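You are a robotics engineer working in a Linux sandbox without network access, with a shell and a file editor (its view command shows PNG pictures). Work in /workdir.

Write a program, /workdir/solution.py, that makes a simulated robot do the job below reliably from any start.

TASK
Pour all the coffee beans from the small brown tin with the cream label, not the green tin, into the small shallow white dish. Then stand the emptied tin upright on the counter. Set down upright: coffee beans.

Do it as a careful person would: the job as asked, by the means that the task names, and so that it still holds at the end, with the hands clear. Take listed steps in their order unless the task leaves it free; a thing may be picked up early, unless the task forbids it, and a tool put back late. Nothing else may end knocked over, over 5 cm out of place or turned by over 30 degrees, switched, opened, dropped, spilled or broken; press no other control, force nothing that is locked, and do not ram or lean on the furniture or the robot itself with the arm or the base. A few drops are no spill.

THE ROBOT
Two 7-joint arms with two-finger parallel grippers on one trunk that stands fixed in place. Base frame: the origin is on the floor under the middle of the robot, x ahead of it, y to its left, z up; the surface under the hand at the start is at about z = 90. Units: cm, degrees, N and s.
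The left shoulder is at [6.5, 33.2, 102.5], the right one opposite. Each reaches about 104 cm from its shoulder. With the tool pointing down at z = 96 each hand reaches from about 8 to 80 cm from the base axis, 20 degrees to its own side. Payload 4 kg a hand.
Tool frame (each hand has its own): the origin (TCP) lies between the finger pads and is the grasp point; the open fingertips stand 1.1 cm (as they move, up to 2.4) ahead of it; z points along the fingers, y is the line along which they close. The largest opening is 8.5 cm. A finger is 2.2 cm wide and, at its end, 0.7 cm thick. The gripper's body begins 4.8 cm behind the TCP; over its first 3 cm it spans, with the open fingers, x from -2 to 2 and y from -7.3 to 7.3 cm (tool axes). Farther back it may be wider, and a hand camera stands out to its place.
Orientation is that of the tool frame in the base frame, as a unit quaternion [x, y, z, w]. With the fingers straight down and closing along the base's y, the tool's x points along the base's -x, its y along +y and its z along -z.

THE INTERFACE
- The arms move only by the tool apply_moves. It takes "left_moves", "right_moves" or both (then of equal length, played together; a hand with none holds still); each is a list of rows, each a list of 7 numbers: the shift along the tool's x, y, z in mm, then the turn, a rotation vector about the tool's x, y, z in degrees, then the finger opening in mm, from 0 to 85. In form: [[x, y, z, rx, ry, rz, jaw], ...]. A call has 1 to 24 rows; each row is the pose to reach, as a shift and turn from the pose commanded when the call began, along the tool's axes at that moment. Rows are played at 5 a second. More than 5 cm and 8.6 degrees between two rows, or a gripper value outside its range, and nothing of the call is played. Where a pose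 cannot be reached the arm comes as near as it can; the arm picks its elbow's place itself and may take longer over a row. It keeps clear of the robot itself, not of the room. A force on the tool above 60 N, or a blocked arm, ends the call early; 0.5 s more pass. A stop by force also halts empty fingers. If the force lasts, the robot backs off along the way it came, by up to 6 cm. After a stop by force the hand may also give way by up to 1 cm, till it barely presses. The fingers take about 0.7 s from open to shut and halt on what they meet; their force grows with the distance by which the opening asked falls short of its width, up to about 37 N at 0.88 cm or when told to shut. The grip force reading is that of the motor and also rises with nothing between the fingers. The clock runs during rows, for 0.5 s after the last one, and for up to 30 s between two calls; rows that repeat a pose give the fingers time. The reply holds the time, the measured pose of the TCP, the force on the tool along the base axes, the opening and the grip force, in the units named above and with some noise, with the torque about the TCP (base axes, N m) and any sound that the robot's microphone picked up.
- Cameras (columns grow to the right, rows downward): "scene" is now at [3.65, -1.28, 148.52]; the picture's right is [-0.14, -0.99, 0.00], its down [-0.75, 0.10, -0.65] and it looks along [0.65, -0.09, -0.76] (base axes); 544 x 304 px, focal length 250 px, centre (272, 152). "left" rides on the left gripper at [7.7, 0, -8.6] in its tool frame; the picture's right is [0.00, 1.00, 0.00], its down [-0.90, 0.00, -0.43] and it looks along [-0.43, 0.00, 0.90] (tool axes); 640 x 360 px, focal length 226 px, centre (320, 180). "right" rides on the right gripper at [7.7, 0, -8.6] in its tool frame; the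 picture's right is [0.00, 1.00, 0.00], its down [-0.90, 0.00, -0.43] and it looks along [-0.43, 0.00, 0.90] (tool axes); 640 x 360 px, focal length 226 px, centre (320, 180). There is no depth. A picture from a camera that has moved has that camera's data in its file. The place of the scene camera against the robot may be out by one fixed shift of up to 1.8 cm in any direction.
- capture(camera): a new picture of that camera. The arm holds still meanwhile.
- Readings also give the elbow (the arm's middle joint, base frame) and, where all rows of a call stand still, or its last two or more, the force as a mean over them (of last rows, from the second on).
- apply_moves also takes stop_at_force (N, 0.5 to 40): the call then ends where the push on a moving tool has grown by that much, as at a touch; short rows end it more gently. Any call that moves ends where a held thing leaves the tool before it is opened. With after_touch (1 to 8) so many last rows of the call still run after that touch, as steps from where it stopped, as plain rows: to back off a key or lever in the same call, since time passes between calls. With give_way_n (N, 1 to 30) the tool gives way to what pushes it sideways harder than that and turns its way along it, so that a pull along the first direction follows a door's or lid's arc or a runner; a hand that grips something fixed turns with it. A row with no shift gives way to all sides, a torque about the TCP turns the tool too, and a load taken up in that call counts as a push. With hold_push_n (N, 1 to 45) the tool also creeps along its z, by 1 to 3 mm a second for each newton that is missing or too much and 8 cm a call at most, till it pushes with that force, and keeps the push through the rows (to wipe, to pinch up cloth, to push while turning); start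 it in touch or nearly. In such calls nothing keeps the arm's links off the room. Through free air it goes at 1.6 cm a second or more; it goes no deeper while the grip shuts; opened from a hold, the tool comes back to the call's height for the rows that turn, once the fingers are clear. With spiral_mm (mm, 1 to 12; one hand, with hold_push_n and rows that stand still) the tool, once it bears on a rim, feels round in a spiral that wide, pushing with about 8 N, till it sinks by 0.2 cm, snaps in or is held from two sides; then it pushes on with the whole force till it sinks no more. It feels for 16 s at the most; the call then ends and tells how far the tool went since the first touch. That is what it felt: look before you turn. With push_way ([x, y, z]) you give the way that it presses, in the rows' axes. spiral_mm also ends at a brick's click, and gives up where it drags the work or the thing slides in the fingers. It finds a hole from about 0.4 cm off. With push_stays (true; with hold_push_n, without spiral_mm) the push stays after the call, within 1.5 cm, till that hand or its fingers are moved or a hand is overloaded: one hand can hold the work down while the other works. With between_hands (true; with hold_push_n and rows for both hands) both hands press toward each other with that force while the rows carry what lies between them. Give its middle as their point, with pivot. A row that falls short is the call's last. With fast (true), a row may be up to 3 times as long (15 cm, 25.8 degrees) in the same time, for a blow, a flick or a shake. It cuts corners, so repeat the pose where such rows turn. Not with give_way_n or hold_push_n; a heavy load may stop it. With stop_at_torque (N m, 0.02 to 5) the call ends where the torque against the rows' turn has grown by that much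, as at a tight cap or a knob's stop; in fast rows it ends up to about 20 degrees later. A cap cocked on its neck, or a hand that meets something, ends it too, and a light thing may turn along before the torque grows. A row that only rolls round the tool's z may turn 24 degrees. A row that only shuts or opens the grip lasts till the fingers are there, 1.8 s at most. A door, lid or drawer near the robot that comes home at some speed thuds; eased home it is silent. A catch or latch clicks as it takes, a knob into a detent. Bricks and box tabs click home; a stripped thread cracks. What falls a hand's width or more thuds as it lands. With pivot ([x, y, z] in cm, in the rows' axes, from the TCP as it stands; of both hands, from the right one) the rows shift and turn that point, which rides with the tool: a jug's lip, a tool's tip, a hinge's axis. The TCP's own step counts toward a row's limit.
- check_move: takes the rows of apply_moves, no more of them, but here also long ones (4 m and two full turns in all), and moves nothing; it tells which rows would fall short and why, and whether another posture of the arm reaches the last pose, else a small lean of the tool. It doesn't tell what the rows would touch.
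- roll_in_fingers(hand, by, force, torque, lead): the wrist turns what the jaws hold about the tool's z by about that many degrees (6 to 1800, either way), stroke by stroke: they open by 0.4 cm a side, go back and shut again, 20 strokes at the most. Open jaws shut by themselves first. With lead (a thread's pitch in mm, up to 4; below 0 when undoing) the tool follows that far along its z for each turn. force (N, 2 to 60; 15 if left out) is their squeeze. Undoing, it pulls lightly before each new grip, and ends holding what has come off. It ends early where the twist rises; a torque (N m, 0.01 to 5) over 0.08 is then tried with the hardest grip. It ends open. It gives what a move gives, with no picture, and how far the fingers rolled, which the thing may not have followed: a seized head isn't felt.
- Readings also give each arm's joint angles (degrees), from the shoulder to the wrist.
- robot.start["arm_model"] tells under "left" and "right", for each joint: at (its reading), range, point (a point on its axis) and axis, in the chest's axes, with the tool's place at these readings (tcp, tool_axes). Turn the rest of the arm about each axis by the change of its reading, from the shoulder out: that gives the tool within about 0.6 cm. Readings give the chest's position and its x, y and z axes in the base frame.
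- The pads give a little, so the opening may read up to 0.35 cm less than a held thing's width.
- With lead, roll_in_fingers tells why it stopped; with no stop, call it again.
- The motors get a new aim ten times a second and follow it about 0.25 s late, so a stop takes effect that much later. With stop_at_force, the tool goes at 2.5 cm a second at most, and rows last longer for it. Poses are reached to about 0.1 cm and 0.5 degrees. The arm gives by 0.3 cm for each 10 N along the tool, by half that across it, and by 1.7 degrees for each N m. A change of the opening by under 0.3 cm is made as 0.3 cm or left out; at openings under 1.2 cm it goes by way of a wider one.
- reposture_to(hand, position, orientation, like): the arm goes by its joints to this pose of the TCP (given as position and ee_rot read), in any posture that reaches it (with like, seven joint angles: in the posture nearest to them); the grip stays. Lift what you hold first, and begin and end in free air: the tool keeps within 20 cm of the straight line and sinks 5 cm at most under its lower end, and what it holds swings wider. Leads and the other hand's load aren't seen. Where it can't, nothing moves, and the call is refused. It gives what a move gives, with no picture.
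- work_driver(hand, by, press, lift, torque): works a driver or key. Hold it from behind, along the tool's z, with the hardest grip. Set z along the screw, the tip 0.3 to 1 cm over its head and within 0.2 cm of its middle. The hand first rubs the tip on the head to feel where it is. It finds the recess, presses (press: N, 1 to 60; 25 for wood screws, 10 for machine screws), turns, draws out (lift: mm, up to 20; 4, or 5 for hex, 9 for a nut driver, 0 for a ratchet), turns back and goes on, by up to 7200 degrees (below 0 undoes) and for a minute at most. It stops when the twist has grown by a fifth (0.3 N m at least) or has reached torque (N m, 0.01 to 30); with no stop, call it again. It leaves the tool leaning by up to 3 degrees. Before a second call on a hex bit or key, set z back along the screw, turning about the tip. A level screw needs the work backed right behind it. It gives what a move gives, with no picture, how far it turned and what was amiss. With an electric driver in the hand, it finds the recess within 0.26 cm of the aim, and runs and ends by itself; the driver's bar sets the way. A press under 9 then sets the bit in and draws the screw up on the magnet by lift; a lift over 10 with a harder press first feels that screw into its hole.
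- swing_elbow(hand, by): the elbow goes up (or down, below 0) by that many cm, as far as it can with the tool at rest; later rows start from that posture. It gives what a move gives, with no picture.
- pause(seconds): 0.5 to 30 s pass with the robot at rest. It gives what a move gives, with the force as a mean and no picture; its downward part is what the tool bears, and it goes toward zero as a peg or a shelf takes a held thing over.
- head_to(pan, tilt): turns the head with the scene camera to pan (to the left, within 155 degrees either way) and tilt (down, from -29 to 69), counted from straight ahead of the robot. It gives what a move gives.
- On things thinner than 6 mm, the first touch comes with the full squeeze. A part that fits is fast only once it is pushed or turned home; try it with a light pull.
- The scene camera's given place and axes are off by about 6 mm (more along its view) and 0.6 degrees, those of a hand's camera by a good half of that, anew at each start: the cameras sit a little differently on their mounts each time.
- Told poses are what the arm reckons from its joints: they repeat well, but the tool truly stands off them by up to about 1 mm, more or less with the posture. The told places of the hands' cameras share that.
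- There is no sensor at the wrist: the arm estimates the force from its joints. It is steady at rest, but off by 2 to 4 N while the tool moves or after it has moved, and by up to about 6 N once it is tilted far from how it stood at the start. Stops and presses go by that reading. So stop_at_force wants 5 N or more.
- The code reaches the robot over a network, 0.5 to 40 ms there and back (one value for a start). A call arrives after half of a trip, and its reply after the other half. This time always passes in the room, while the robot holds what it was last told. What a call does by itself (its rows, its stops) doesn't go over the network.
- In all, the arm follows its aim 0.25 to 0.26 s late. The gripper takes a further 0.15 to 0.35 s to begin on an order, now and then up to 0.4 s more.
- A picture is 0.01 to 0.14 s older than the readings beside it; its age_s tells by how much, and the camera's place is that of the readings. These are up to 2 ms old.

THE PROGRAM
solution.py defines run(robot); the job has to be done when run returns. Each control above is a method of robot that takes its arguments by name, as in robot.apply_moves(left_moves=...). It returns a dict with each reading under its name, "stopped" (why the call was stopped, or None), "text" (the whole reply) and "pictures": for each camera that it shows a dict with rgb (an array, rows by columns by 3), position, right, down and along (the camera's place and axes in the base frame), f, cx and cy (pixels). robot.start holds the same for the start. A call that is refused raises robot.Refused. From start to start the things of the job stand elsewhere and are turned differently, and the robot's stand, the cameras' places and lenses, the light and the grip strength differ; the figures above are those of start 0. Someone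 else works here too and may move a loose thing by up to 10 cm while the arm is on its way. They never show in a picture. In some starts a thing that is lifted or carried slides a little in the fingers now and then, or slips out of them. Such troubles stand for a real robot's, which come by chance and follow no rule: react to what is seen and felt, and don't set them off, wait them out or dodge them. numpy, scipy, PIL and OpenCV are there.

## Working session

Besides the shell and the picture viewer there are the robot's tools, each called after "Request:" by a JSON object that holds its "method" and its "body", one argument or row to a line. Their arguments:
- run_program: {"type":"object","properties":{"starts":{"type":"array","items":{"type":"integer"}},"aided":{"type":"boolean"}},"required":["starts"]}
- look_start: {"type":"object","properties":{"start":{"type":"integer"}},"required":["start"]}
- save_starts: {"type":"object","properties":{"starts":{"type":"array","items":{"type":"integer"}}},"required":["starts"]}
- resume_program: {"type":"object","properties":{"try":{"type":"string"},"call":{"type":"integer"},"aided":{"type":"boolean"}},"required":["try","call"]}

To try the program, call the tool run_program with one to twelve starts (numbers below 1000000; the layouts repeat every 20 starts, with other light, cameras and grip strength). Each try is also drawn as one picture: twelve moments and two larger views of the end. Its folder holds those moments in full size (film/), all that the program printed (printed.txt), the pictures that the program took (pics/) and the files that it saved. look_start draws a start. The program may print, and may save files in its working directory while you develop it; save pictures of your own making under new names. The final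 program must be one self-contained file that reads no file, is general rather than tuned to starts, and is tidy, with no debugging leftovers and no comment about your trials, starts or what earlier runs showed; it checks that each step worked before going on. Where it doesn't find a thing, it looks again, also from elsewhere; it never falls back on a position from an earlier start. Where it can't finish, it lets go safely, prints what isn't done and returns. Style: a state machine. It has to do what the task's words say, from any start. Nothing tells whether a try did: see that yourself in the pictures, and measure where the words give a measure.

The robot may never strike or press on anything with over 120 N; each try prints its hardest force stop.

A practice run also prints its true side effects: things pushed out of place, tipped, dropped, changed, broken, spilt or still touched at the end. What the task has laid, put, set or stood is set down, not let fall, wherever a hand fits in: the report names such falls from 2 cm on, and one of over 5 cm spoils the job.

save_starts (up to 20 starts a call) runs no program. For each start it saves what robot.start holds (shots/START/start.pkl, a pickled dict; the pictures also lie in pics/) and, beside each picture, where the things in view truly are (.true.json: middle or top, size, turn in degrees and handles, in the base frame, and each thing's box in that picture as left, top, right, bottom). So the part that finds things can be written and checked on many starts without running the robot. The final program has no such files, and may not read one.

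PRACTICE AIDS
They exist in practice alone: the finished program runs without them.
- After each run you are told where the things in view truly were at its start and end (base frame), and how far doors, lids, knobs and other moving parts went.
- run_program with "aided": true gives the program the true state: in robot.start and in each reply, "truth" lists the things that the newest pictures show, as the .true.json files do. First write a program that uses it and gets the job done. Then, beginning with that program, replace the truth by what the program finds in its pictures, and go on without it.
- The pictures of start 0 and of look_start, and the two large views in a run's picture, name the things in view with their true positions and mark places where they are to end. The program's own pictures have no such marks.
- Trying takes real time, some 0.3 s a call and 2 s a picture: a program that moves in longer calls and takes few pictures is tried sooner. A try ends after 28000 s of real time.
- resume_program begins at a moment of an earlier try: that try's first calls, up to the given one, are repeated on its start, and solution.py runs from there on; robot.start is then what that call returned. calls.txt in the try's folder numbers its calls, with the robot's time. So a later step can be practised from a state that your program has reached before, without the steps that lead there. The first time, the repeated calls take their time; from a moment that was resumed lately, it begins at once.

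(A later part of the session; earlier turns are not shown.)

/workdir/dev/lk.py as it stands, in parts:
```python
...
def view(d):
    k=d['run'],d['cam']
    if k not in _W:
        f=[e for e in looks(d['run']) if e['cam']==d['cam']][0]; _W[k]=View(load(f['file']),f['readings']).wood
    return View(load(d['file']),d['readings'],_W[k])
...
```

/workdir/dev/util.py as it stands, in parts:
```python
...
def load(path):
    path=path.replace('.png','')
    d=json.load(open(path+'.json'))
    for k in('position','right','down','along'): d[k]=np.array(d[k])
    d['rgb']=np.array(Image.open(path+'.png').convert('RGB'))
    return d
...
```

```bash
cd /workdir/dev && cat > endcheck.py <<'E'
"""Montage per run: the most-tipped view into the tin, the view just after, and the last hand view."""
import sys, glob, json, os
import numpy as np
from PIL import Image, ImageDraw
runs = sys.argv[2:]
W,H=640,360
sheet = Image.new('RGB',(300+300+W, 300*len(runs)))
for r,run in enumerate(runs):
    hands=[f for f in sorted(glob.glob(run+'/pics/*.json')) if 'scene' not in f and 'true' not in f]
    cams=[json.load(open(f)) for f in hands]
    # roll of the camera = tilt of the pour
    down=np.array([c['down'][2] for c in cams])
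    k=int(np.argmax(down))
    side=hands[k].split('_')[-1][:-5]
    mine=[f for f in hands if side in os.path.basename(f)]
    im=Image.open(hands[k][:-5]+'.png').convert('RGB').crop((220,60,420,260)).resize((300,300),Image.LANCZOS)
    a=(np.asarray(im)/255.)**0.55*255
    sheet.paste(Image.fromarray(a.astype('uint8')),(0,300*r))
    im=Image.open(mine[-2][:-5]+'.png').convert('RGB').crop((220,60,420,260)).resize((300,300),Image.LANCZOS)
    a=(np.asarray(im)/255.)**0.55*255
    sheet.paste(Image.fromarray(a.astype('uint8')),(300,300*r))
    im=Image.open(mine[-1][:-5]+'.png').convert('RGB').crop((0,0,640,300))
    sheet.paste(im,(600,300*r))
    ImageDraw.Draw(sheet).text((4,300*r+4),os.path.basename(run)+' '+side,fill=(255,255,0))
sheet.save(sys.argv[1])
E
python3 endcheck.py /tmp/end_a.png ../runs/020_start10[0-4] && python3 endcheck.py /tmp/end_b.png ../runs/020_start10[5-9]
```

```text
(no output)
```

View /tmp/end_a.png

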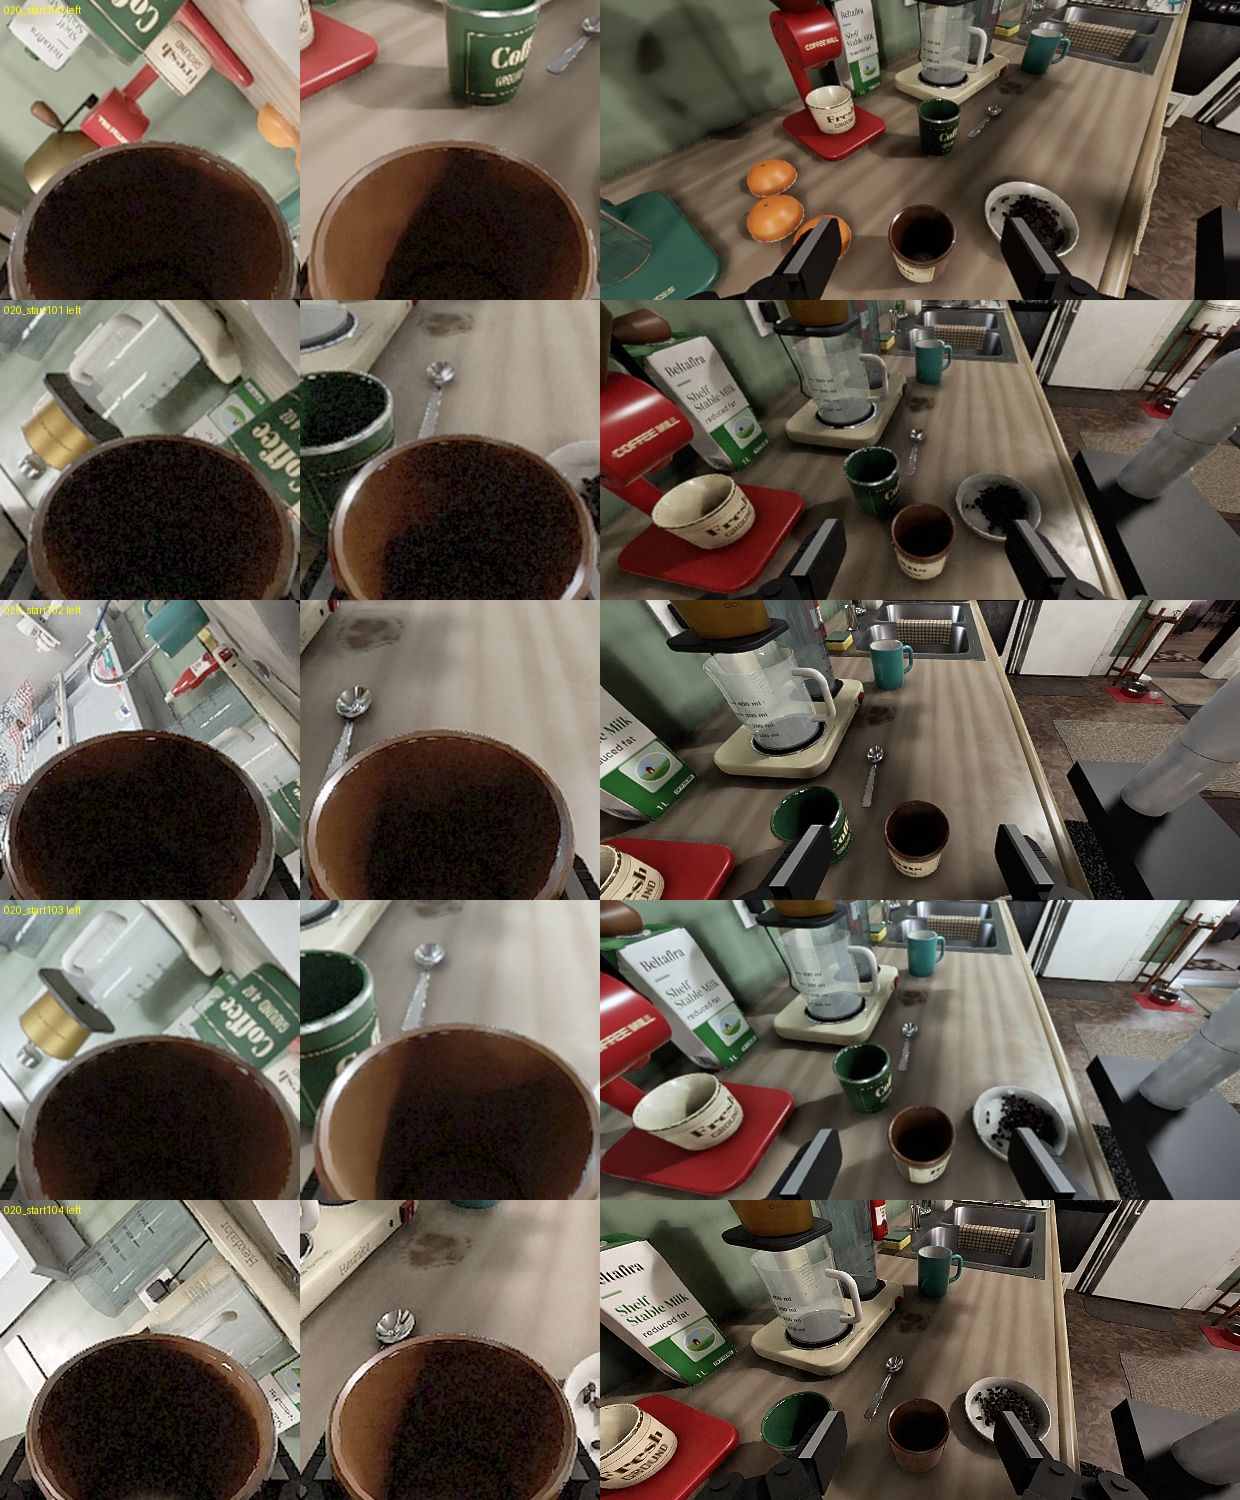

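View /tmp/end_b.png

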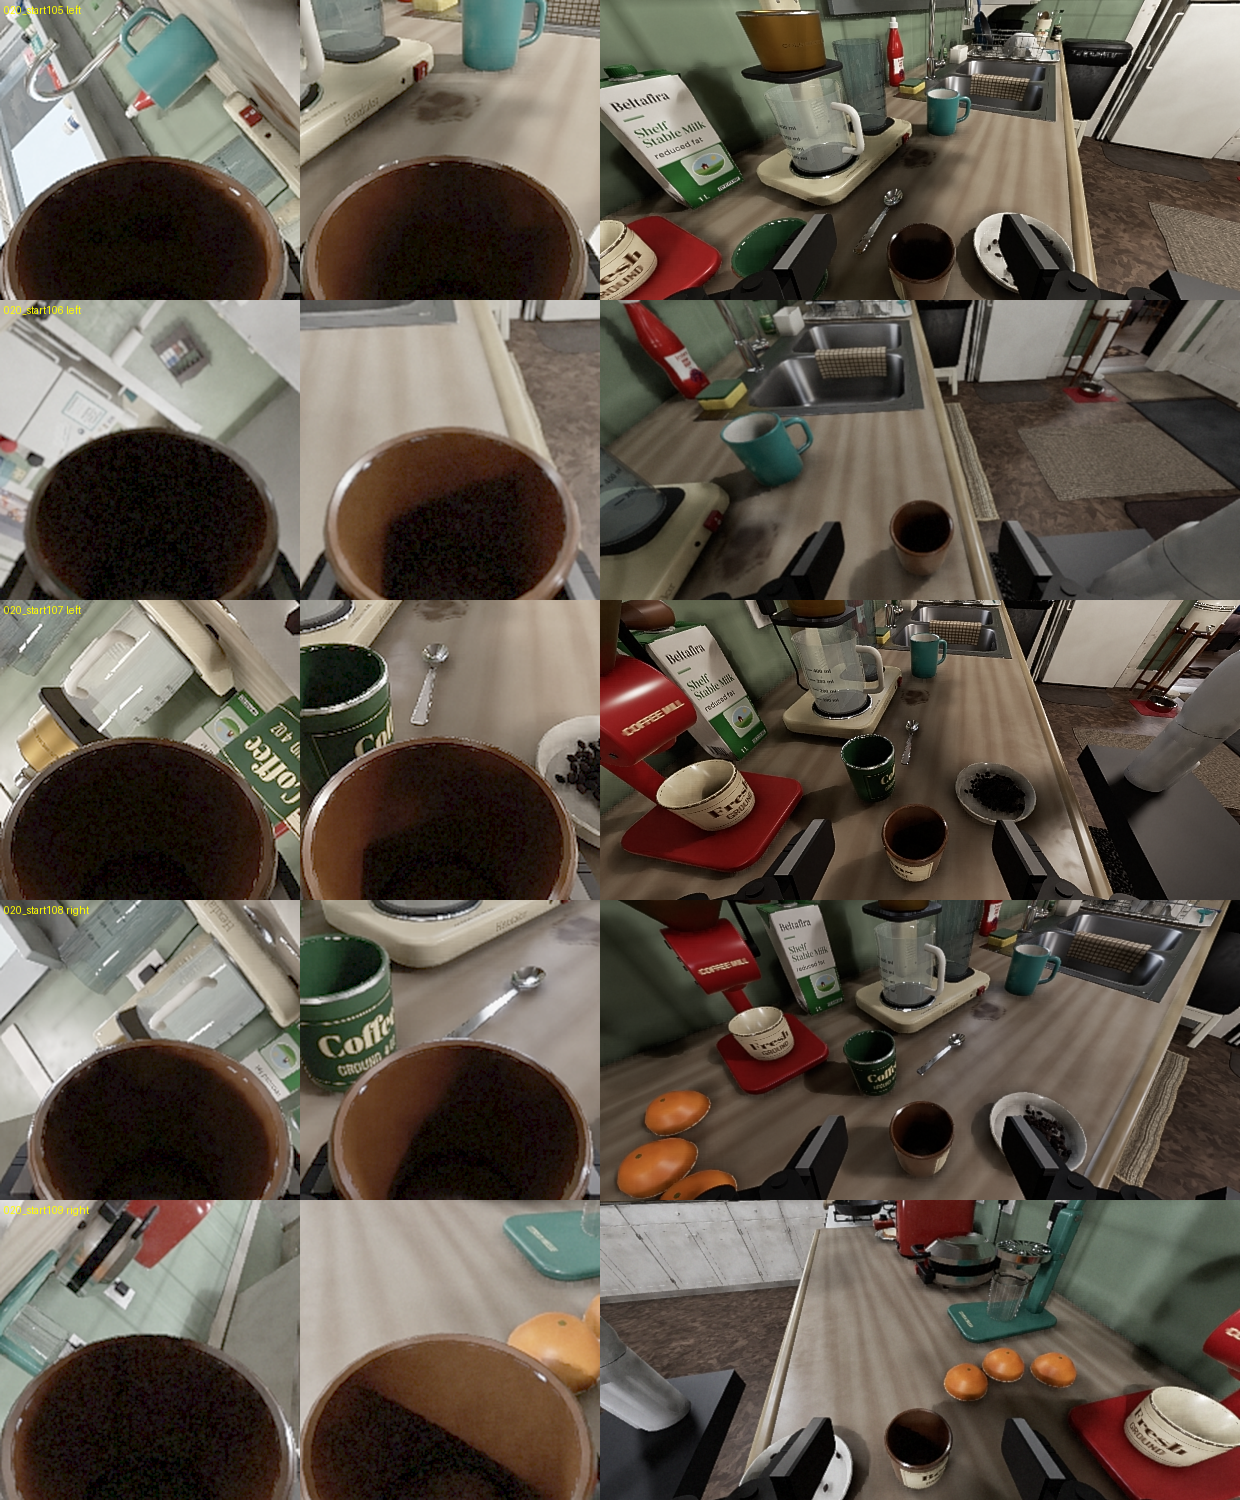

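```bash
cd /workdir/dev && cat > endcheck.py <<'E'
"""Montage per run: tin's inside before and after the pour (brightened), and the end seen from the head."""
import sys, glob, json, os
import numpy as np
from PIL import Image, ImageDraw, ImageFilter
runs = sys.argv[2:]
S=250
sheet = Image.new('RGB',(3*S+600, S*len(runs)))
def inside(f):
    im=Image.open(f[:-5]+'.png').convert('RGB').crop((220,150,420,350)).filter(ImageFilter.GaussianBlur(0.8)).resize((S,S),Image.LANCZOS)
    return Image.fromarray(((np.asarray(im)/255.)**0.4*255).astype('uint8'))
for r,run in enumerate(runs):
    hands=[f for f in sorted(glob.glob(run+'/pics/*.json')) if 'scene' not in f and 'true' not in f]
    cams=[json.load(open(f)) for f in hands]
    k=int(np.argmax([c['down'][2] for c in cams]))
    side=hands[k].split('_')[-1][:-5]
    mine=[f for f in hands if side in os.path.basename(f)]
    j=mine.index(hands[k])
    sheet.paste(inside(mine[j-7]),(0,S*r)); sheet.paste(inside(mine[j]),(S,S*r)); sheet.paste(inside(mine[-2]),(2*S,S*r))
    last=sorted(glob.glob(run+'/film/*.png'))[-1]
    sheet.paste(Image.open(last).convert('RGB').crop((200,70,440,170)).resize((600,S),Image.LANCZOS),(3*S,S*r))
    ImageDraw.Draw(sheet).text((4,S*r+4),os.path.basename(run)+' '+side,fill=(255,255,0))
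sheet.save(sys.argv[1])
E
python3 endcheck.py /tmp/end_a.png ../runs/020_start10[0-4] && python3 endcheck.py /tmp/end_b.png ../runs/020_start10[5-9]
```

```text
(no output)
```

View /tmp/end_a.png

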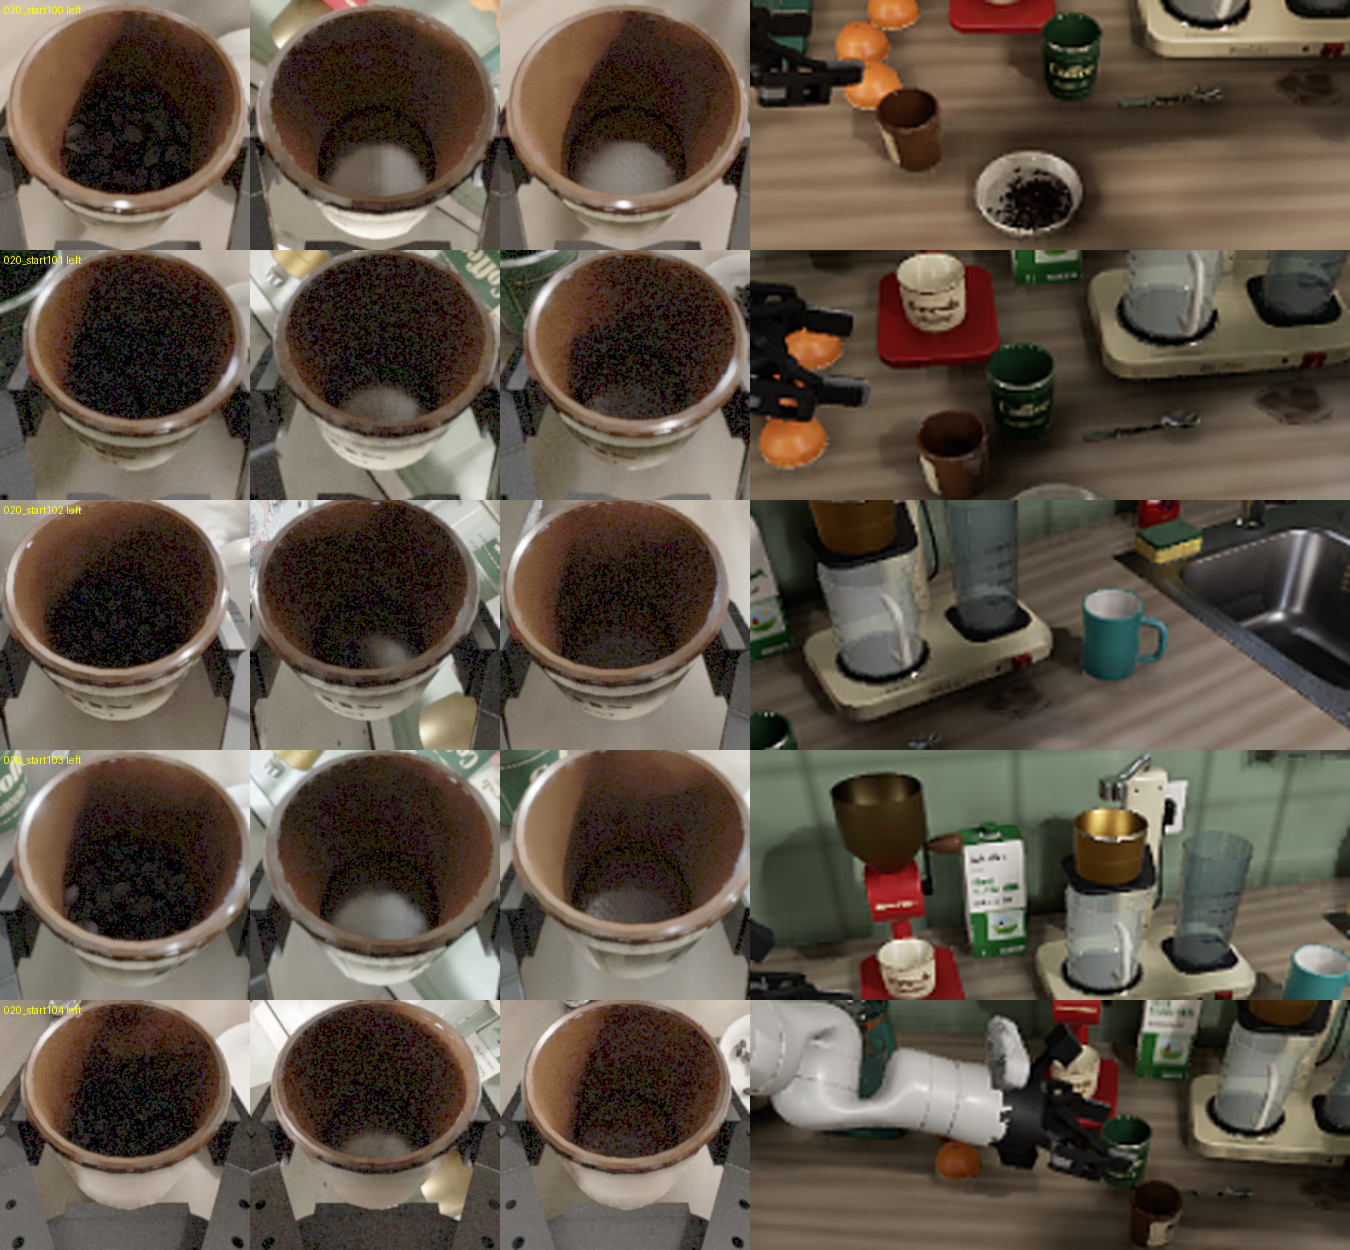

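View /tmp/end_b.png

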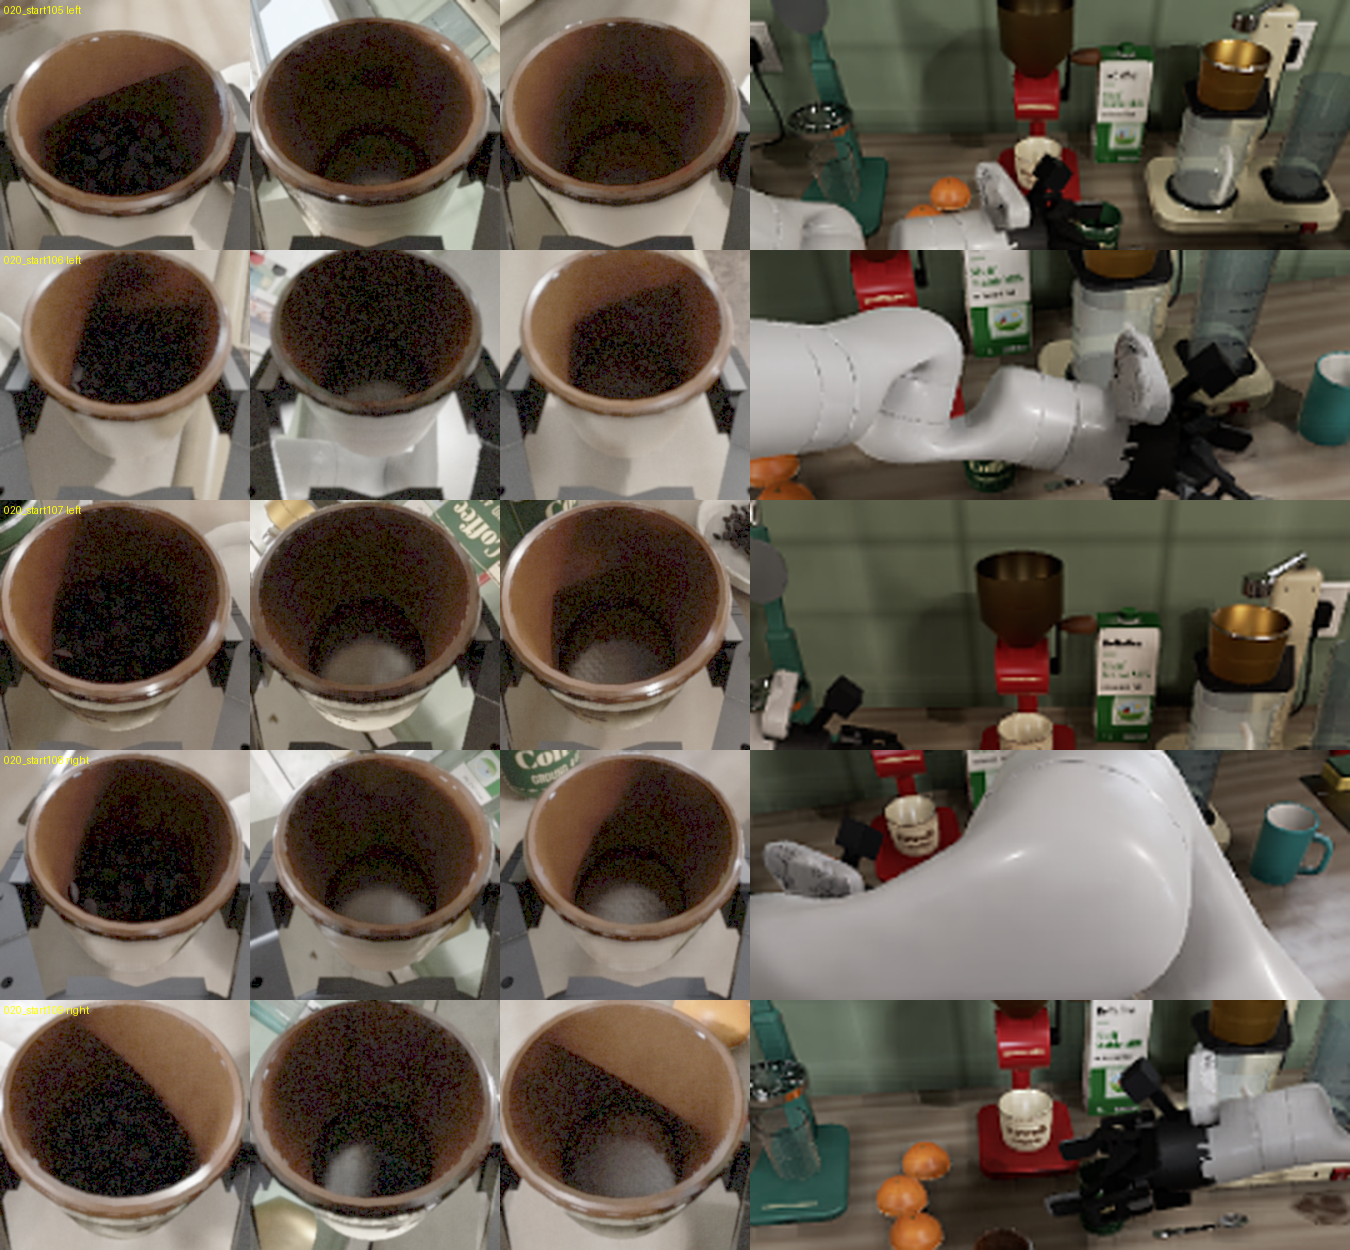

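Request:
{"method": "run_program", "body": {
  "starts": [110,111,112,113,114,115,116,117,118,119]
}}

```text
start 110: the program ran to its end; ended at 124 s after 69 calls; force stops 0; side effects: none; picture: runs/021_start110/film.png
truly, at the start (base frame, cm): coffee bean cup middle [73.7, 1.4, 93.5], turned -42.0 degrees; butter dish middle [58.5, 5.8, 91.2], turned 133.0 degrees; main counter top [77.5, 45.0, 90.0], turned 180.0 degrees
truly, at the end (base frame, cm): coffee bean cup middle [63.6, -7.3, 93.5], turned 31.0 degrees; butter dish middle [58.5, 5.8, 91.2], turned 133.0 degrees; main counter top [77.5, 45.0, 90.0], turned 180.0 degrees; ground coffee tin middle [75.0, -9.0, 94.0], turned -90.0 degrees; teaspoon middle [72.0, -22.0, 90.4], turned -176.0 degrees; coffee filter basket middle [87.8, -28.0, 112.7], turned -90.0 degrees; coffee carafe middle [85.6, -28.0, 100.0], turned 180.0 degrees; tea drawer middle [70.3, -13.9, 74.5], slid to 0.0 (shut 0.0, open 42.1); coffee mill crank middle [94.0, -6.5, 111.1], turned to 0.0 degrees (shut 0.0, open 360.0); orange half middle [74.5, 16.5, 91.7], turned 180.0 degrees; grounds cup middle [93.5, 0.0, 94.6], turned -90.0 degrees; coffee mill middle [95.0, 0.0, 105.2], turned -90.0 degrees; coffee maker middle [89.0, -35.0, 104.5], turned -90.0 degrees; orange half middle [82.6, 18.8, 91.7], turned 180.0 degrees
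truly, parts that move: coffee mill crank turns from 0 (shut) to 360 (open) degrees: 0 at the start, 0 to 0 on the way, 0 at the end; tea drawer slides from 0 (shut) to 421 (open) mm: 0 at the start, 0 to 0 on the way, 0 at the end
Done: the beans are in the dish and the empty tin stands on the counter.

start 111: the program ran to its end; ended at 106 s after 60 calls; force stops 0; side effects: none; picture: runs/021_start111/film.png
truly, at the start (base frame, cm): coffee bean cup middle [67.6, 9.8, 93.5], turned 106.0 degrees; butter dish middle [51.1, 23.3, 91.2], turned 46.0 degrees; main counter top [72.5, 50.0, 90.0], turned 180.0 degrees; ground coffee tin middle [70.0, -4.0, 94.0], turned -90.0 degrees; teaspoon middle [67.0, -17.0, 90.4], turned -176.0 degrees; orange half middle [69.5, 21.5, 91.7], turned 180.0 degrees; coffee filter basket middle [82.8, -23.0, 112.7], turned -90.0 degrees
truly, at the end (base frame, cm): coffee bean cup middle [58.8, 10.6, 93.5], turned 134.0 degrees; butter dish middle [51.1, 23.3, 91.2], turned 46.0 degrees; main counter top [72.5, 50.0, 90.0], turned 180.0 degrees; ground coffee tin middle [70.0, -4.0, 94.0], turned -90.0 degrees; orange half middle [69.5, 21.5, 91.7], turned 180.0 degrees; teaspoon middle [67.0, -17.0, 90.4], turned -176.0 degrees; orange half middle [77.6, 23.8, 91.7], turned 180.0 degrees; coffee mill crank middle [89.0, -1.5, 111.1], turned to 0.0 degrees (shut 0.0, open 360.0); grounds cup middle [88.5, 5.0, 94.6], turned -90.0 degrees; coffee mill middle [90.0, 5.0, 105.2], turned -90.0 degrees; tea drawer middle [65.3, -8.9, 74.5], slid to 0.0 (shut 0.0, open 42.1); orange half middle [85.5, 20.5, 91.7], turned 180.0 degrees; coffee filter basket middle [82.8, -23.0, 112.7], turned -90.0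 degrees; coffee carafe middle [80.6, -23.0, 100.0], turned 180.0 degrees; coffee mug middle [68.1, -51.2, 94.8], turned -140.0 degrees
truly, parts that move: tea drawer slides from 0 (shut) to 421 (open) mm: 0 at the start, 0 to 0 on the way, 0 at the end; coffee mill crank turns from 0 (shut) to 360 (open) degrees: 0 at the start, 0 to 0 on the way, 0 at the end; junk drawer slides from 0 (shut) to 421 (open) mm: 0 at the start, 0 to 0 on the way, 0 at the end
Done: the beans are in the dish and the empty tin stands on the counter.

start 112: the program ran to its end; ended at 106 s after 62 calls; force stops 0; side effects: none; picture: runs/021_start112/film.png
truly, at the start (base frame, cm): coffee bean cup middle [58.4, 23.1, 93.5], turned -70.0 degrees; butter dish middle [52.5, -1.4, 91.2], turned 115.0 degrees; main counter top [72.5, 50.0, 90.0], turned 180.0 degrees; teaspoon middle [67.0, -17.0, 90.4], turned -176.0 degrees; ground coffee tin middle [70.0, -4.0, 94.0], turned -90.0 degrees
truly, at the end (base frame, cm): coffee bean cup middle [58.6, 12.4, 93.5], turned -69.0 degrees; butter dish middle [52.5, -1.4, 91.2], turned 115.0 degrees; orange half middle [69.5, 21.5, 91.7], turned 180.0 degrees; orange half middle [77.6, 23.8, 91.7], turned 180.0 degrees; ground coffee tin middle [70.0, -4.0, 94.0], turned -90.0 degrees; orange half middle [85.5, 20.5, 91.7], turned 180.0 degrees; juice glass middle [85.0, 39.0, 95.4], turned 180.0 degrees; grounds cup middle [88.5, 5.0, 94.6], turned -90.0 degrees; coffee mill middle [90.0, 5.0, 105.2], turned -90.0 degrees; citrus press middle [85.5, 39.0, 100.2], turned -90.0 degrees; coffee mill crank middle [89.0, -1.5, 111.1], turned to 0.0 degrees (shut 0.0, open 360.0); coffee mug middle [68.1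, -51.2, 94.8], turned -140.0 degrees; teaspoon middle [67.0, -17.0, 90.4], turned -176.0 degrees; tea drawer middle [65.3, -8.9, 74.5], slid to 0.0 (shut 0.0, open 42.1)
truly, parts that move: waffle iron switch turns from -8 (shut) to 8 (open) degrees: -8 at the start, -8 to -8 on the way, -8 at the end; junk drawer slides from 0 (shut) to 421 (open) mm: 0 at the start, 0 to 0 on the way, 0 at the end; citrus press lever turns from 0 (shut) to 100 (open) degrees: 100 at the start, 100 to 100 on the way, 100 at the end; waffle iron lid turns from 0 (shut) to 100 (open) degrees: -0 at the start, -0 to -0 on the way, -0 at the end; tea drawer slides from 0 (shut) to 421 (open) mm: 0 at the start, 0 to 0 on the way, 0 at the end; coffee mill crank turns from 0 (shut) to 360 (open) degrees: 0 at the start, 0 to 0 on the way, 0 at the end
Done: the beans are in the dish and the empty tin stands on the counter.

start 113: the program ran to its end; ended at 113 s after 67 calls; force stops 0; side effects: none; picture: runs/021_start113/film.png
truly, at the start (base frame, cm): coffee bean cup middle [63.1, 11.9, 93.5], turned -102.0 degrees; butter dish middle [41.8, 18.8, 91.2], turned 118.0 degrees; main counter top [67.5, 50.0, 90.0], turned 180.0 degrees; ground coffee tin middle [65.0, -4.0, 94.0], turned -90.0 degrees; teaspoon middle [62.0, -17.0, 90.4], turned -176.0 degrees; orange half middle [64.5, 21.5, 91.7], turned 180.0 degrees; coffee filter basket middle [77.8, -23.0, 112.7], turned -90.0 degrees; coffee carafe middle [75.6, -23.0, 100.0], turned 180.0 degrees; coffee mill middle [85.0, 5.0, 105.2], turned -90.0 degrees; coffee maker shower arm middle [81.1, -25.9, 120.3], turned to 0.0 degrees (shut 0.0, open 80.0); orange half middle [72.6, 23.8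, 91.7], turned 180.0 degrees; grounds cup middle [83.5, 5.0, 94.6], turned -90.0 degrees
truly, at the end (base frame, cm): coffee bean cup middle [52.8, 26.7, 93.5], turned 144.0 degrees; butter dish middle [41.8, 18.8, 91.2], turned 118.0 degrees; orange half middle [64.5, 21.5, 91.7], turned 180.0 degrees; orange half middle [72.6, 23.8, 91.7], turned 180.0 degrees; juice glass middle [80.0, 39.0, 95.4], turned 180.0 degrees; citrus press middle [80.5, 39.0, 100.2], turned -90.0 degrees; orange half middle [80.5, 20.5, 91.7], turned 180.0 degrees; coffee mug middle [63.1, -51.2, 94.8], turned -140.0 degrees; junk drawer middle [59.8, 55.0, 74.3], slid to 0.0 (shut 0.0, open 42.1); citrus press lever middle [90.2, 39.0, 122.5], turned to 100.0 degrees (shut 0.0, open 100.0); waffle iron lid middle [78.7, 64.0, 98.9], turned to -0.0 degrees (shut 0.0, open 100.0); ground coffee tin middle [65.0, -4.0, 94.0], turned -90.0 degrees; waffle iron middle [78.9, 64.0, 94.3], turned -90.0 degrees; grounds cup middle [83.5, 5.0, 94.6], turned -90.0 degrees
truly, parts that move: coffee maker shower arm turns from 0 (shut) to 80 (open) degrees: 0 at the start, 0 to 0 on the way, 0 at the end; coffee maker switch turns from -8 (shut) to 8 (open) degrees: -8 at the start, -8 to -8 on the way, -8 at the end; tea drawer slides from 0 (shut) to 421 (open) mm: 0 at the start, 0 to 0 on the way, 0 at the end; coffee mill crank turns from 0 (shut) to 360 (open) degrees: 0 at the start, 0 to 0 on the way, 0 at the end; junk drawer slides from 0 (shut) to 421 (open) mm: 0 at the start, 0 to 0 on the way, 0 at the end; waffle iron lid turns from 0 (shut) to 100 (open) degrees: -0 at the start, -0 to -0 on the way, -0 at the end; citrus press lever turns from 0 (shut) to 100 (open) degrees: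 100 at the start, 100 to 100 on the way, 100 at the end
Done: the beans are in the dish and the empty tin stands on the counter.

start 114: the program ran to its end; ended at 120 s after 63 calls; force stops 0; side effects: none; picture: runs/021_start114/film.png
truly, at the start (base frame, cm): coffee bean cup middle [70.0, 0.7, 93.5], turned -84.0 degrees; butter dish middle [45.1, -24.6, 91.2], turned 102.0 degrees; main counter top [72.5, 45.0, 90.0], turned 180.0 degrees; ground coffee tin middle [70.0, -9.0, 94.0], turned -90.0 degrees; orange half middle [69.5, 16.5, 91.7], turned 180.0 degrees; orange half middle [77.6, 18.8, 91.7], turned 180.0 degrees; teaspoon middle [67.0, -22.0, 90.4], turned -176.0 degrees; coffee mill crank middle [89.0, -6.5, 111.1], turned to 0.0 degrees (shut 0.0, open 360.0)
truly, at the end (base frame, cm): coffee bean cup middle [57.9, -19.8, 93.5], turned -110.0 degrees; butter dish middle [45.1, -24.6, 91.2], turned 102.0 degrees; main counter top [72.5, 45.0, 90.0], turned 180.0 degrees; ground coffee tin middle [70.0, -9.0, 94.0], turned -90.0 degrees; teaspoon middle [67.0, -22.0, 90.4], turned -176.0 degrees; coffee filter basket middle [82.8, -28.0, 112.7], turned -90.0 degrees; coffee carafe middle [80.6, -28.0, 100.0], turned 180.0 degrees; tea drawer middle [65.3, -13.9, 74.5], slid to 0.0 (shut 0.0, open 42.1); coffee mill crank middle [89.0, -6.5, 111.1], turned to 0.0 degrees (shut 0.0, open 360.0); orange half middle [69.5, 16.5, 91.7], turned 180.0 degrees; coffee maker switch middle [74.2, -44.0, 92.0], turned to -8.0 degrees (shut -8.0, open 8.0); coffee maker middle [84.0, -35.0, 104.5], turned -90.0 degrees; grounds cup middle [88.5, 0.0, 94.6], turned -90.0 degrees; coffee mill middle [90.0, 0.0, 105.2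], turned -90.0 degrees; coffee maker tank middle [84.0, -44.2, 102.2], turned -90.0 degrees; orange half middle [77.6, 18.8, 91.7], turned 180.0 degrees
truly, parts that move: coffee mill crank turns from 0 (shut) to 360 (open) degrees: 0 at the start, 0 to 0 on the way, 0 at the end; tea drawer slides from 0 (shut) to 421 (open) mm: 0 at the start, 0 to 0 on the way, 0 at the end; coffee maker switch turns from -8 (shut) to 8 (open) degrees: -8 at the start, -8 to -8 on the way, -8 at the end; coffee maker shower arm turns from 0 (shut) to 80 (open) degrees: 0 at the start, 0 to 0 on the way, 0 at the end
Done: the beans are in the dish and the empty tin stands on the counter.

start 115: the program ran to its end; ended at 108 s after 61 calls; force stops 0; side effects: none; picture: runs/021_start115/film.png
truly, at the start (base frame, cm): coffee bean cup middle [64.9, 33.4, 93.5], turned 116.0 degrees; butter dish middle [53.4, 8.2, 91.2], turned -171.0 degrees; main counter top [72.5, 50.0, 90.0], turned 180.0 degrees; ground coffee tin middle [70.0, -4.0, 94.0], turned -90.0 degrees; teaspoon middle [67.0, -17.0, 90.4], turned -176.0 degrees; coffee filter basket middle [82.8, -23.0, 112.7], turned -90.0 degrees; orange half middle [69.5, 21.5, 91.7], turned 180.0 degrees; coffee mill crank middle [89.0, -1.5, 111.1], turned to 0.0 degrees (shut 0.0, open 360.0); coffee carafe middle [80.6, -23.0, 100.0], turned 180.0 degrees
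truly, at the end (base frame, cm): coffee bean cup middle [55.9, 22.2, 93.5], turned 91.0 degrees; butter dish middle [53.4, 8.2, 91.2], turned -171.0 degrees; orange half middle [69.5, 21.5, 91.7], turned 180.0 degrees; orange half middle [77.6, 23.8, 91.7], turned 180.0 degrees; juice glass middle [85.0, 39.0, 95.4], turned 180.0 degrees; orange half middle [85.5, 20.5, 91.7], turned 180.0 degrees; citrus press middle [85.5, 39.0, 100.2], turned -90.0 degrees; ground coffee tin middle [70.0, -4.0, 94.0], turned -90.0 degrees; coffee mug middle [68.1, -51.2, 94.8], turned -140.0 degrees; junk drawer middle [64.8, 55.0, 74.3], slid to 0.0 (shut 0.0, open 42.1); grounds cup middle [88.5, 5.0, 94.6], turned -90.0 degrees
truly, parts that move: coffee mill crank turns from 0 (shut) to 360 (open) degrees: 0 at the start, 0 to 0 on the way, 0 at the end; waffle iron switch turns from -8 (shut) to 8 (open) degrees: -8 at the start, -8 to -8 on the way, -8 at the end; citrus press lever turns from 0 (shut) to 100 (open) degrees: 100 at the start, 100 to 100 on the way, 100 at the end; waffle iron lid turns from 0 (shut) to 100 (open) degrees: -0 at the start, -0 to -0 on the way, -0 at the end; junk drawer slides from 0 (shut) to 421 (open) mm: 0 at the start, 0 to 0 on the way, 0 at the end; tea drawer slides from 0 (shut) to 421 (open) mm: 0 at the start, 0 to 0 on the way, 0 at the end
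Done: the beans are in the dish and the empty tin stands on the counter.

start 116: the program ran to its end; ended at 110 s after 65 calls; force stops 0; side effects: none; picture: runs/021_start116/film.png
truly, at the start (base frame, cm): coffee bean cup middle [53.3, 14.3, 93.5], turned -136.0 degrees; butter dish middle [48.1, -17.8, 91.2], turned -29.0 degrees; main counter top [72.5, 45.0, 90.0], turned 180.0 degrees; teaspoon middle [67.0, -22.0, 90.4], turned -176.0 degrees
truly, at the end (base frame, cm): coffee bean cup middle [58.5, -6.8, 93.5], turned -152.0 degrees; butter dish middle [48.1, -17.8, 91.2], turned -29.0 degrees; main counter top [72.5, 45.0, 90.0], turned 180.0 degrees; ground coffee tin middle [70.0, -9.0, 94.0], turned -90.0 degrees; orange half middle [69.5, 16.5, 91.7], turned 180.0 degrees; teaspoon middle [67.0, -22.0, 90.4], turned -176.0 degrees; orange half middle [77.6, 18.8, 91.7], turned 180.0 degrees; coffee mill crank middle [89.0, -6.5, 111.1], turned to 0.0 degrees (shut 0.0, open 360.0); grounds cup middle [88.5, 0.0, 94.6], turned -90.0 degrees; coffee mill middle [90.0, 0.0, 105.2], turned -90.0 degrees; tea drawer middle [65.3, -13.9, 74.5], slid to 0.0 (shut 0.0, open 42.1); coffee filter basket middle [82.8, -28.0, 112.7], turned -90.0 degrees; coffee carafe middle [80.6, -28.0, 100.0], turned 180.0 degrees; coffee mug middle [68.1, -56.2, 94.8], turned -140.0 degrees
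truly, parts that move: junk drawer slides from 0 (shut) to 421 (open) mm: 0 at the start, 0 to 0 on the way, 0 at the end; tea drawer slides from 0 (shut) to 421 (open) mm: 0 at the start, 0 to 0 on the way, 0 at the end; coffee mill crank turns from 0 (shut) to 360 (open) degrees: 0 at the start, 0 to 0 on the way, 0 at the end; coffee maker switch turns from -8 (shut) to 8 (open) degrees: -8 at the start, -8 to -8 on the way, -8 at the end; coffee maker shower arm turns from 0 (shut) to 80 (open) degrees: 0 at the start, 0 to 0 on the way, 0 at the end
Done: the beans are in the dish and the empty tin stands on the counter.

start 117: the program ran to its end; ended at 129 s after 73 calls; force stops 0; side effects: none; picture: runs/021_start117/film.png
truly, at the start (base frame, cm): coffee bean cup middle [69.3, 0.9, 93.5], turned 24.0 degrees; butter dish middle [44.4, 15.1, 91.2], turned 117.0 degrees; main counter top [67.5, 45.0, 90.0], turned 180.0 degrees; ground coffee tin middle [65.0, -9.0, 94.0], turned -90.0 degrees; teaspoon middle [62.0, -22.0, 90.4], turned -176.0 degrees
truly, at the end (base frame, cm): coffee bean cup middle [54.7, 4.5, 93.5], turned 107.0 degrees; butter dish middle [44.4, 15.1, 91.2], turned 117.0 degrees; main counter top [67.5, 45.0, 90.0], turned 180.0 degrees; ground coffee tin middle [65.0, -9.0, 94.0], turned -90.0 degrees; orange half middle [64.5, 16.5, 91.7], turned 180.0 degrees; teaspoon middle [62.0, -22.0, 90.4], turned -176.0 degrees; coffee mill crank middle [84.0, -6.5, 111.1], turned to 0.0 degrees (shut 0.0, open 360.0); orange half middle [72.6, 18.8, 91.7], turned 180.0 degrees; grounds cup middle [83.5, 0.0, 94.6], turned -90.0 degrees; coffee mill middle [85.0, 0.0, 105.2], turned -90.0 degrees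; tea drawer middle [60.3, -13.9, 74.5], slid to 0.0 (shut 0.0, open 42.1); coffee filter basket middle [77.8, -28.0, 112.7], turned -90.0 degrees; orange half middle [80.5, 15.5, 91.7], turned 180.0 degrees; coffee carafe middle [75.6, -28.0, 100.0], turned 180.0 degrees; waffle iron switch middle [67.0, 61.5, 92.8], turned to -8.0 degrees (shut -8.0, open 8.0); coffee maker shower arm middle [81.1, -30.9, 120.3], turned to 0.0 degrees (shut 0.0, open 80.0)
truly, parts that move: coffee mill crank turns from 0 (shut) to 360 (open) degrees: 0 at the start, 0 to 0 on the way, 0 at the end; tea drawer slides from 0 (shut) to 421 (open) mm: 0 at the start, 0 to 0 on the way, 0 at the end; waffle iron switch turns from -8 (shut) to 8 (open) degrees: -8 at the start, -8 to -8 on the way, -8 at the end; coffee maker shower arm turns from 0 (shut) to 80 (open) degrees: 0 at the start, 0 to 0 on the way, 0 at the end
Done: the beans are in the dish and the empty tin stands on the counter.

start 118: the program ran to its end; ended at 106 s after 62 calls; force stops 0; side effects: none; picture: runs/021_start118/film.png
truly, at the start (base frame, cm): coffee bean cup middle [71.6, 23.2, 93.5], turned -122.0 degrees; butter dish middle [52.2, 4.3, 91.2], turned 44.0 degrees; main counter top [77.5, 40.0, 90.0], turned 180.0 degrees
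truly, at the end (base frame, cm): coffee bean cup middle [56.7, 17.6, 93.5], turned -151.0 degrees; butter dish middle [52.2, 4.3, 91.2], turned 44.0 degrees; main counter top [77.5, 40.0, 90.0], turned 180.0 degrees; orange half middle [74.5, 11.5, 91.7], turned 180.0 degrees; orange half middle [82.6, 13.8, 91.7], turned 180.0 degrees; juice glass middle [90.0, 29.0, 95.4], turned 180.0 degrees; citrus press middle [90.5, 29.0, 100.2], turned -90.0 degrees; orange half middle [90.5, 10.5, 91.7], turned 180.0 degrees; junk drawer middle [69.8, 45.0, 74.3], slid to 0.0 (shut 0.0, open 42.1)
truly, parts that move: citrus press lever turns from 0 (shut) to 100 (open) degrees: 100 at the start, 100 to 100 on the way, 100 at the end; waffle iron switch turns from -8 (shut) to 8 (open) degrees: -8 at the start, -8 to -8 on the way, -8 at the end; waffle iron lid turns from 0 (shut) to 100 (open) degrees: -0 at the start, -0 to -0 on the way, -0 at the end; junk drawer slides from 0 (shut) to 421 (open) mm: 0 at the start, 0 to 0 on the way, 0 at the end; coffee mill crank turns from 0 (shut) to 360 (open) degrees: 0 at the start, 0 to 0 on the way, 0 at the end; tea drawer slides from 0 (shut) to 421 (open) mm: 0 at the start, 0 to 0 on the way, 0 at the end
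Done: the beans are in the dish and the empty tin stands on the counter.

start 119: the program ran to its end; ended at 109 s after 59 calls; force stops 0; side effects: none; picture: runs/021_start119/film.png
truly, at the start (base frame, cm): coffee bean cup middle [73.0, 2.6, 93.5], turned -113.0 degrees; butter dish middle [54.6, -5.0, 91.2], turned 81.0 degrees; main counter top [72.5, 45.0, 90.0], turned -180.0 degrees; orange half middle [69.5, 16.5, 91.7], turned -180.0 degrees; teaspoon middle [67.0, -22.0, 90.4], turned -176.0 degrees; ground coffee tin middle [70.0, -9.0, 94.0], turned -90.0 degrees
truly, at the end (base frame, cm): coffee bean cup middle [58.6, 8.9, 93.5], turned -107.0 degrees; butter dish middle [54.6, -5.0, 91.2], turned 81.0 degrees; main counter top [72.5, 45.0, 90.0], turned -180.0 degrees; orange half middle [69.5, 16.5, 91.7], turned -180.0 degrees; ground coffee tin middle [70.0, -9.0, 94.0], turned -90.0 degrees; orange half middle [77.6, 18.8, 91.7], turned -180.0 degrees; orange half middle [85.5, 15.5, 91.7], turned -180.0 degrees; grounds cup middle [88.5, 0.0, 94.6], turned -90.0 degrees; coffee mill crank middle [89.0, -6.5, 111.1], turned to 0.0 degrees (shut 0.0, open 360.0); coffee mill middle [90.0, 0.0, 105.2], turned -90.0 degrees; teaspoon middle [67.0, -22.0, 90.4], turned -176.0 degrees; juice glass middle [85.0, 34.0, 95.4], turned 180.0 degrees; tea drawer middle [65.3, -13.9, 74.5], slid to 0.0 (shut 0.0, open 42.1); citrus press middle [85.5, 34.0, 100.2], turned -90.0 degrees
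truly, parts that move: coffee mill crank turns from 0 (shut) to 360 (open) degrees: 0 at the start, 0 to 0 on the way, 0 at the end; tea drawer slides from 0 (shut) to 421 (open) mm: 0 at the start, 0 to 0 on the way, 0 at the end
Done: the beans are in the dish and the empty tin stands on the counter.
```

```bash
cd /workdir/dev && cat > dishcheck.py <<'E'
"""For each run: the post-pour hand view that shows the dish best, the end view from the head, the tin's floor."""
import sys, glob, json, os
import numpy as np
from PIL import Image, ImageDraw, ImageFilter
D={0:(50.1,1.4),1:(47.3,-5.5),2:(46.7,1.8),3:(48.7,-7.2),4:(47.9,-18),5:(46.8,-24),6:(49.8,-22.6),7:(51.3,-5.4),8:(47.2,-18),9:(44.9,1),
10:(58.5,5.8),11:(51.1,23.3),12:(52.5,-1.4),13:(41.8,18.8),14:(45.1,-24.6),15:(53.4,8.2),16:(48.1,-17.8),17:(44.4,15.1),18:(52.2,4.3),19:(54.6,-5)}
def proj(c,p):
    d=np.array(p)-c['position']; z=d@c['along']
    return (np.array([c['cx']+c['f']*(d@c['right'])/z, c['cy']+c['f']*(d@c['down'])/z]), z)
runs=sys.argv[2:]; S=200
sheet=Image.new('RGB',(2*4*S,S*((len(runs)+1)//2)))
for r,run in enumerate(runs):
    n=int(run.split('start')[-1])%20; p=[*D[n],91.5]
    hands=[f for f in sorted(glob.glob(run+'/pics/*.json')) if 'scene' not in f and 'true' not in f]
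    cams=[json.load(open(f)) for f in hands]
    k=int(np.argmax([c['down'][2] for c in cams]))
    X,Y=(r%2)*4*S,(r//2)*S
    def inside(f):
        im=Image.open(f[:-5]+'.png').convert('RGB').crop((220,150,420,350)).filter(ImageFilter.GaussianBlur(0.8))
        return Image.fromarray(((np.asarray(im)/255.)**0.4*255).astype('uint8'))
    sheet.paste(inside(hands[k]),(X,Y))
    opts=[]
    for f,c in zip(hands[k+1:],cams[k+1:]):
        uv,z=proj(c,p)
        if z>0 and 20<uv[0]<620 and 20<uv[1]<330:
            d=np.array(c['position'])-p
            opts.append((d[2]/np.linalg.norm(d)-0.3*(abs(uv[0]-320)<140)*(uv[1]>150),f,uv,z))
    opts.sort(key=lambda o:-o[0])
    for i,(_,f,uv,z) in enumerate(opts[:2]):
        h=226*11/z
        sheet.paste(Image.open(f[:-5]+'.png').convert('RGB').crop(tuple(int(v) for v in (uv[0]-h,uv[1]-h,uv[0]+h,uv[1]+h))).resize((S,S),Image.LANCZOS),(X+S*(1+i),Y))
    c=json.load(open(run+'/pics/000_scene.json')); uv,z=proj(c,p); s=640/544
    last=Image.open(sorted(glob.glob(run+'/film/*.png'))[-1]).convert('RGB')
    u,v=uv[0]*s,uv[1]*s+21; h=c['f']*s*18/z
    sheet.paste(last.crop(tuple(int(x) for x in (u-h,v-h,u+h,v+h))).resize((S,S),Image.LANCZOS),(X+3*S,Y))
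    ImageDraw.Draw(sheet).text((X+4,Y+4),os.path.basename(run),fill=(255,255,0))
sheet.save(sys.argv[1])
E
python3 dishcheck.py /tmp/d_a.png ../runs/020_start10? && python3 dishcheck.py /tmp/d_b.png ../runs/021_start11?
```

```text
(no output)
```

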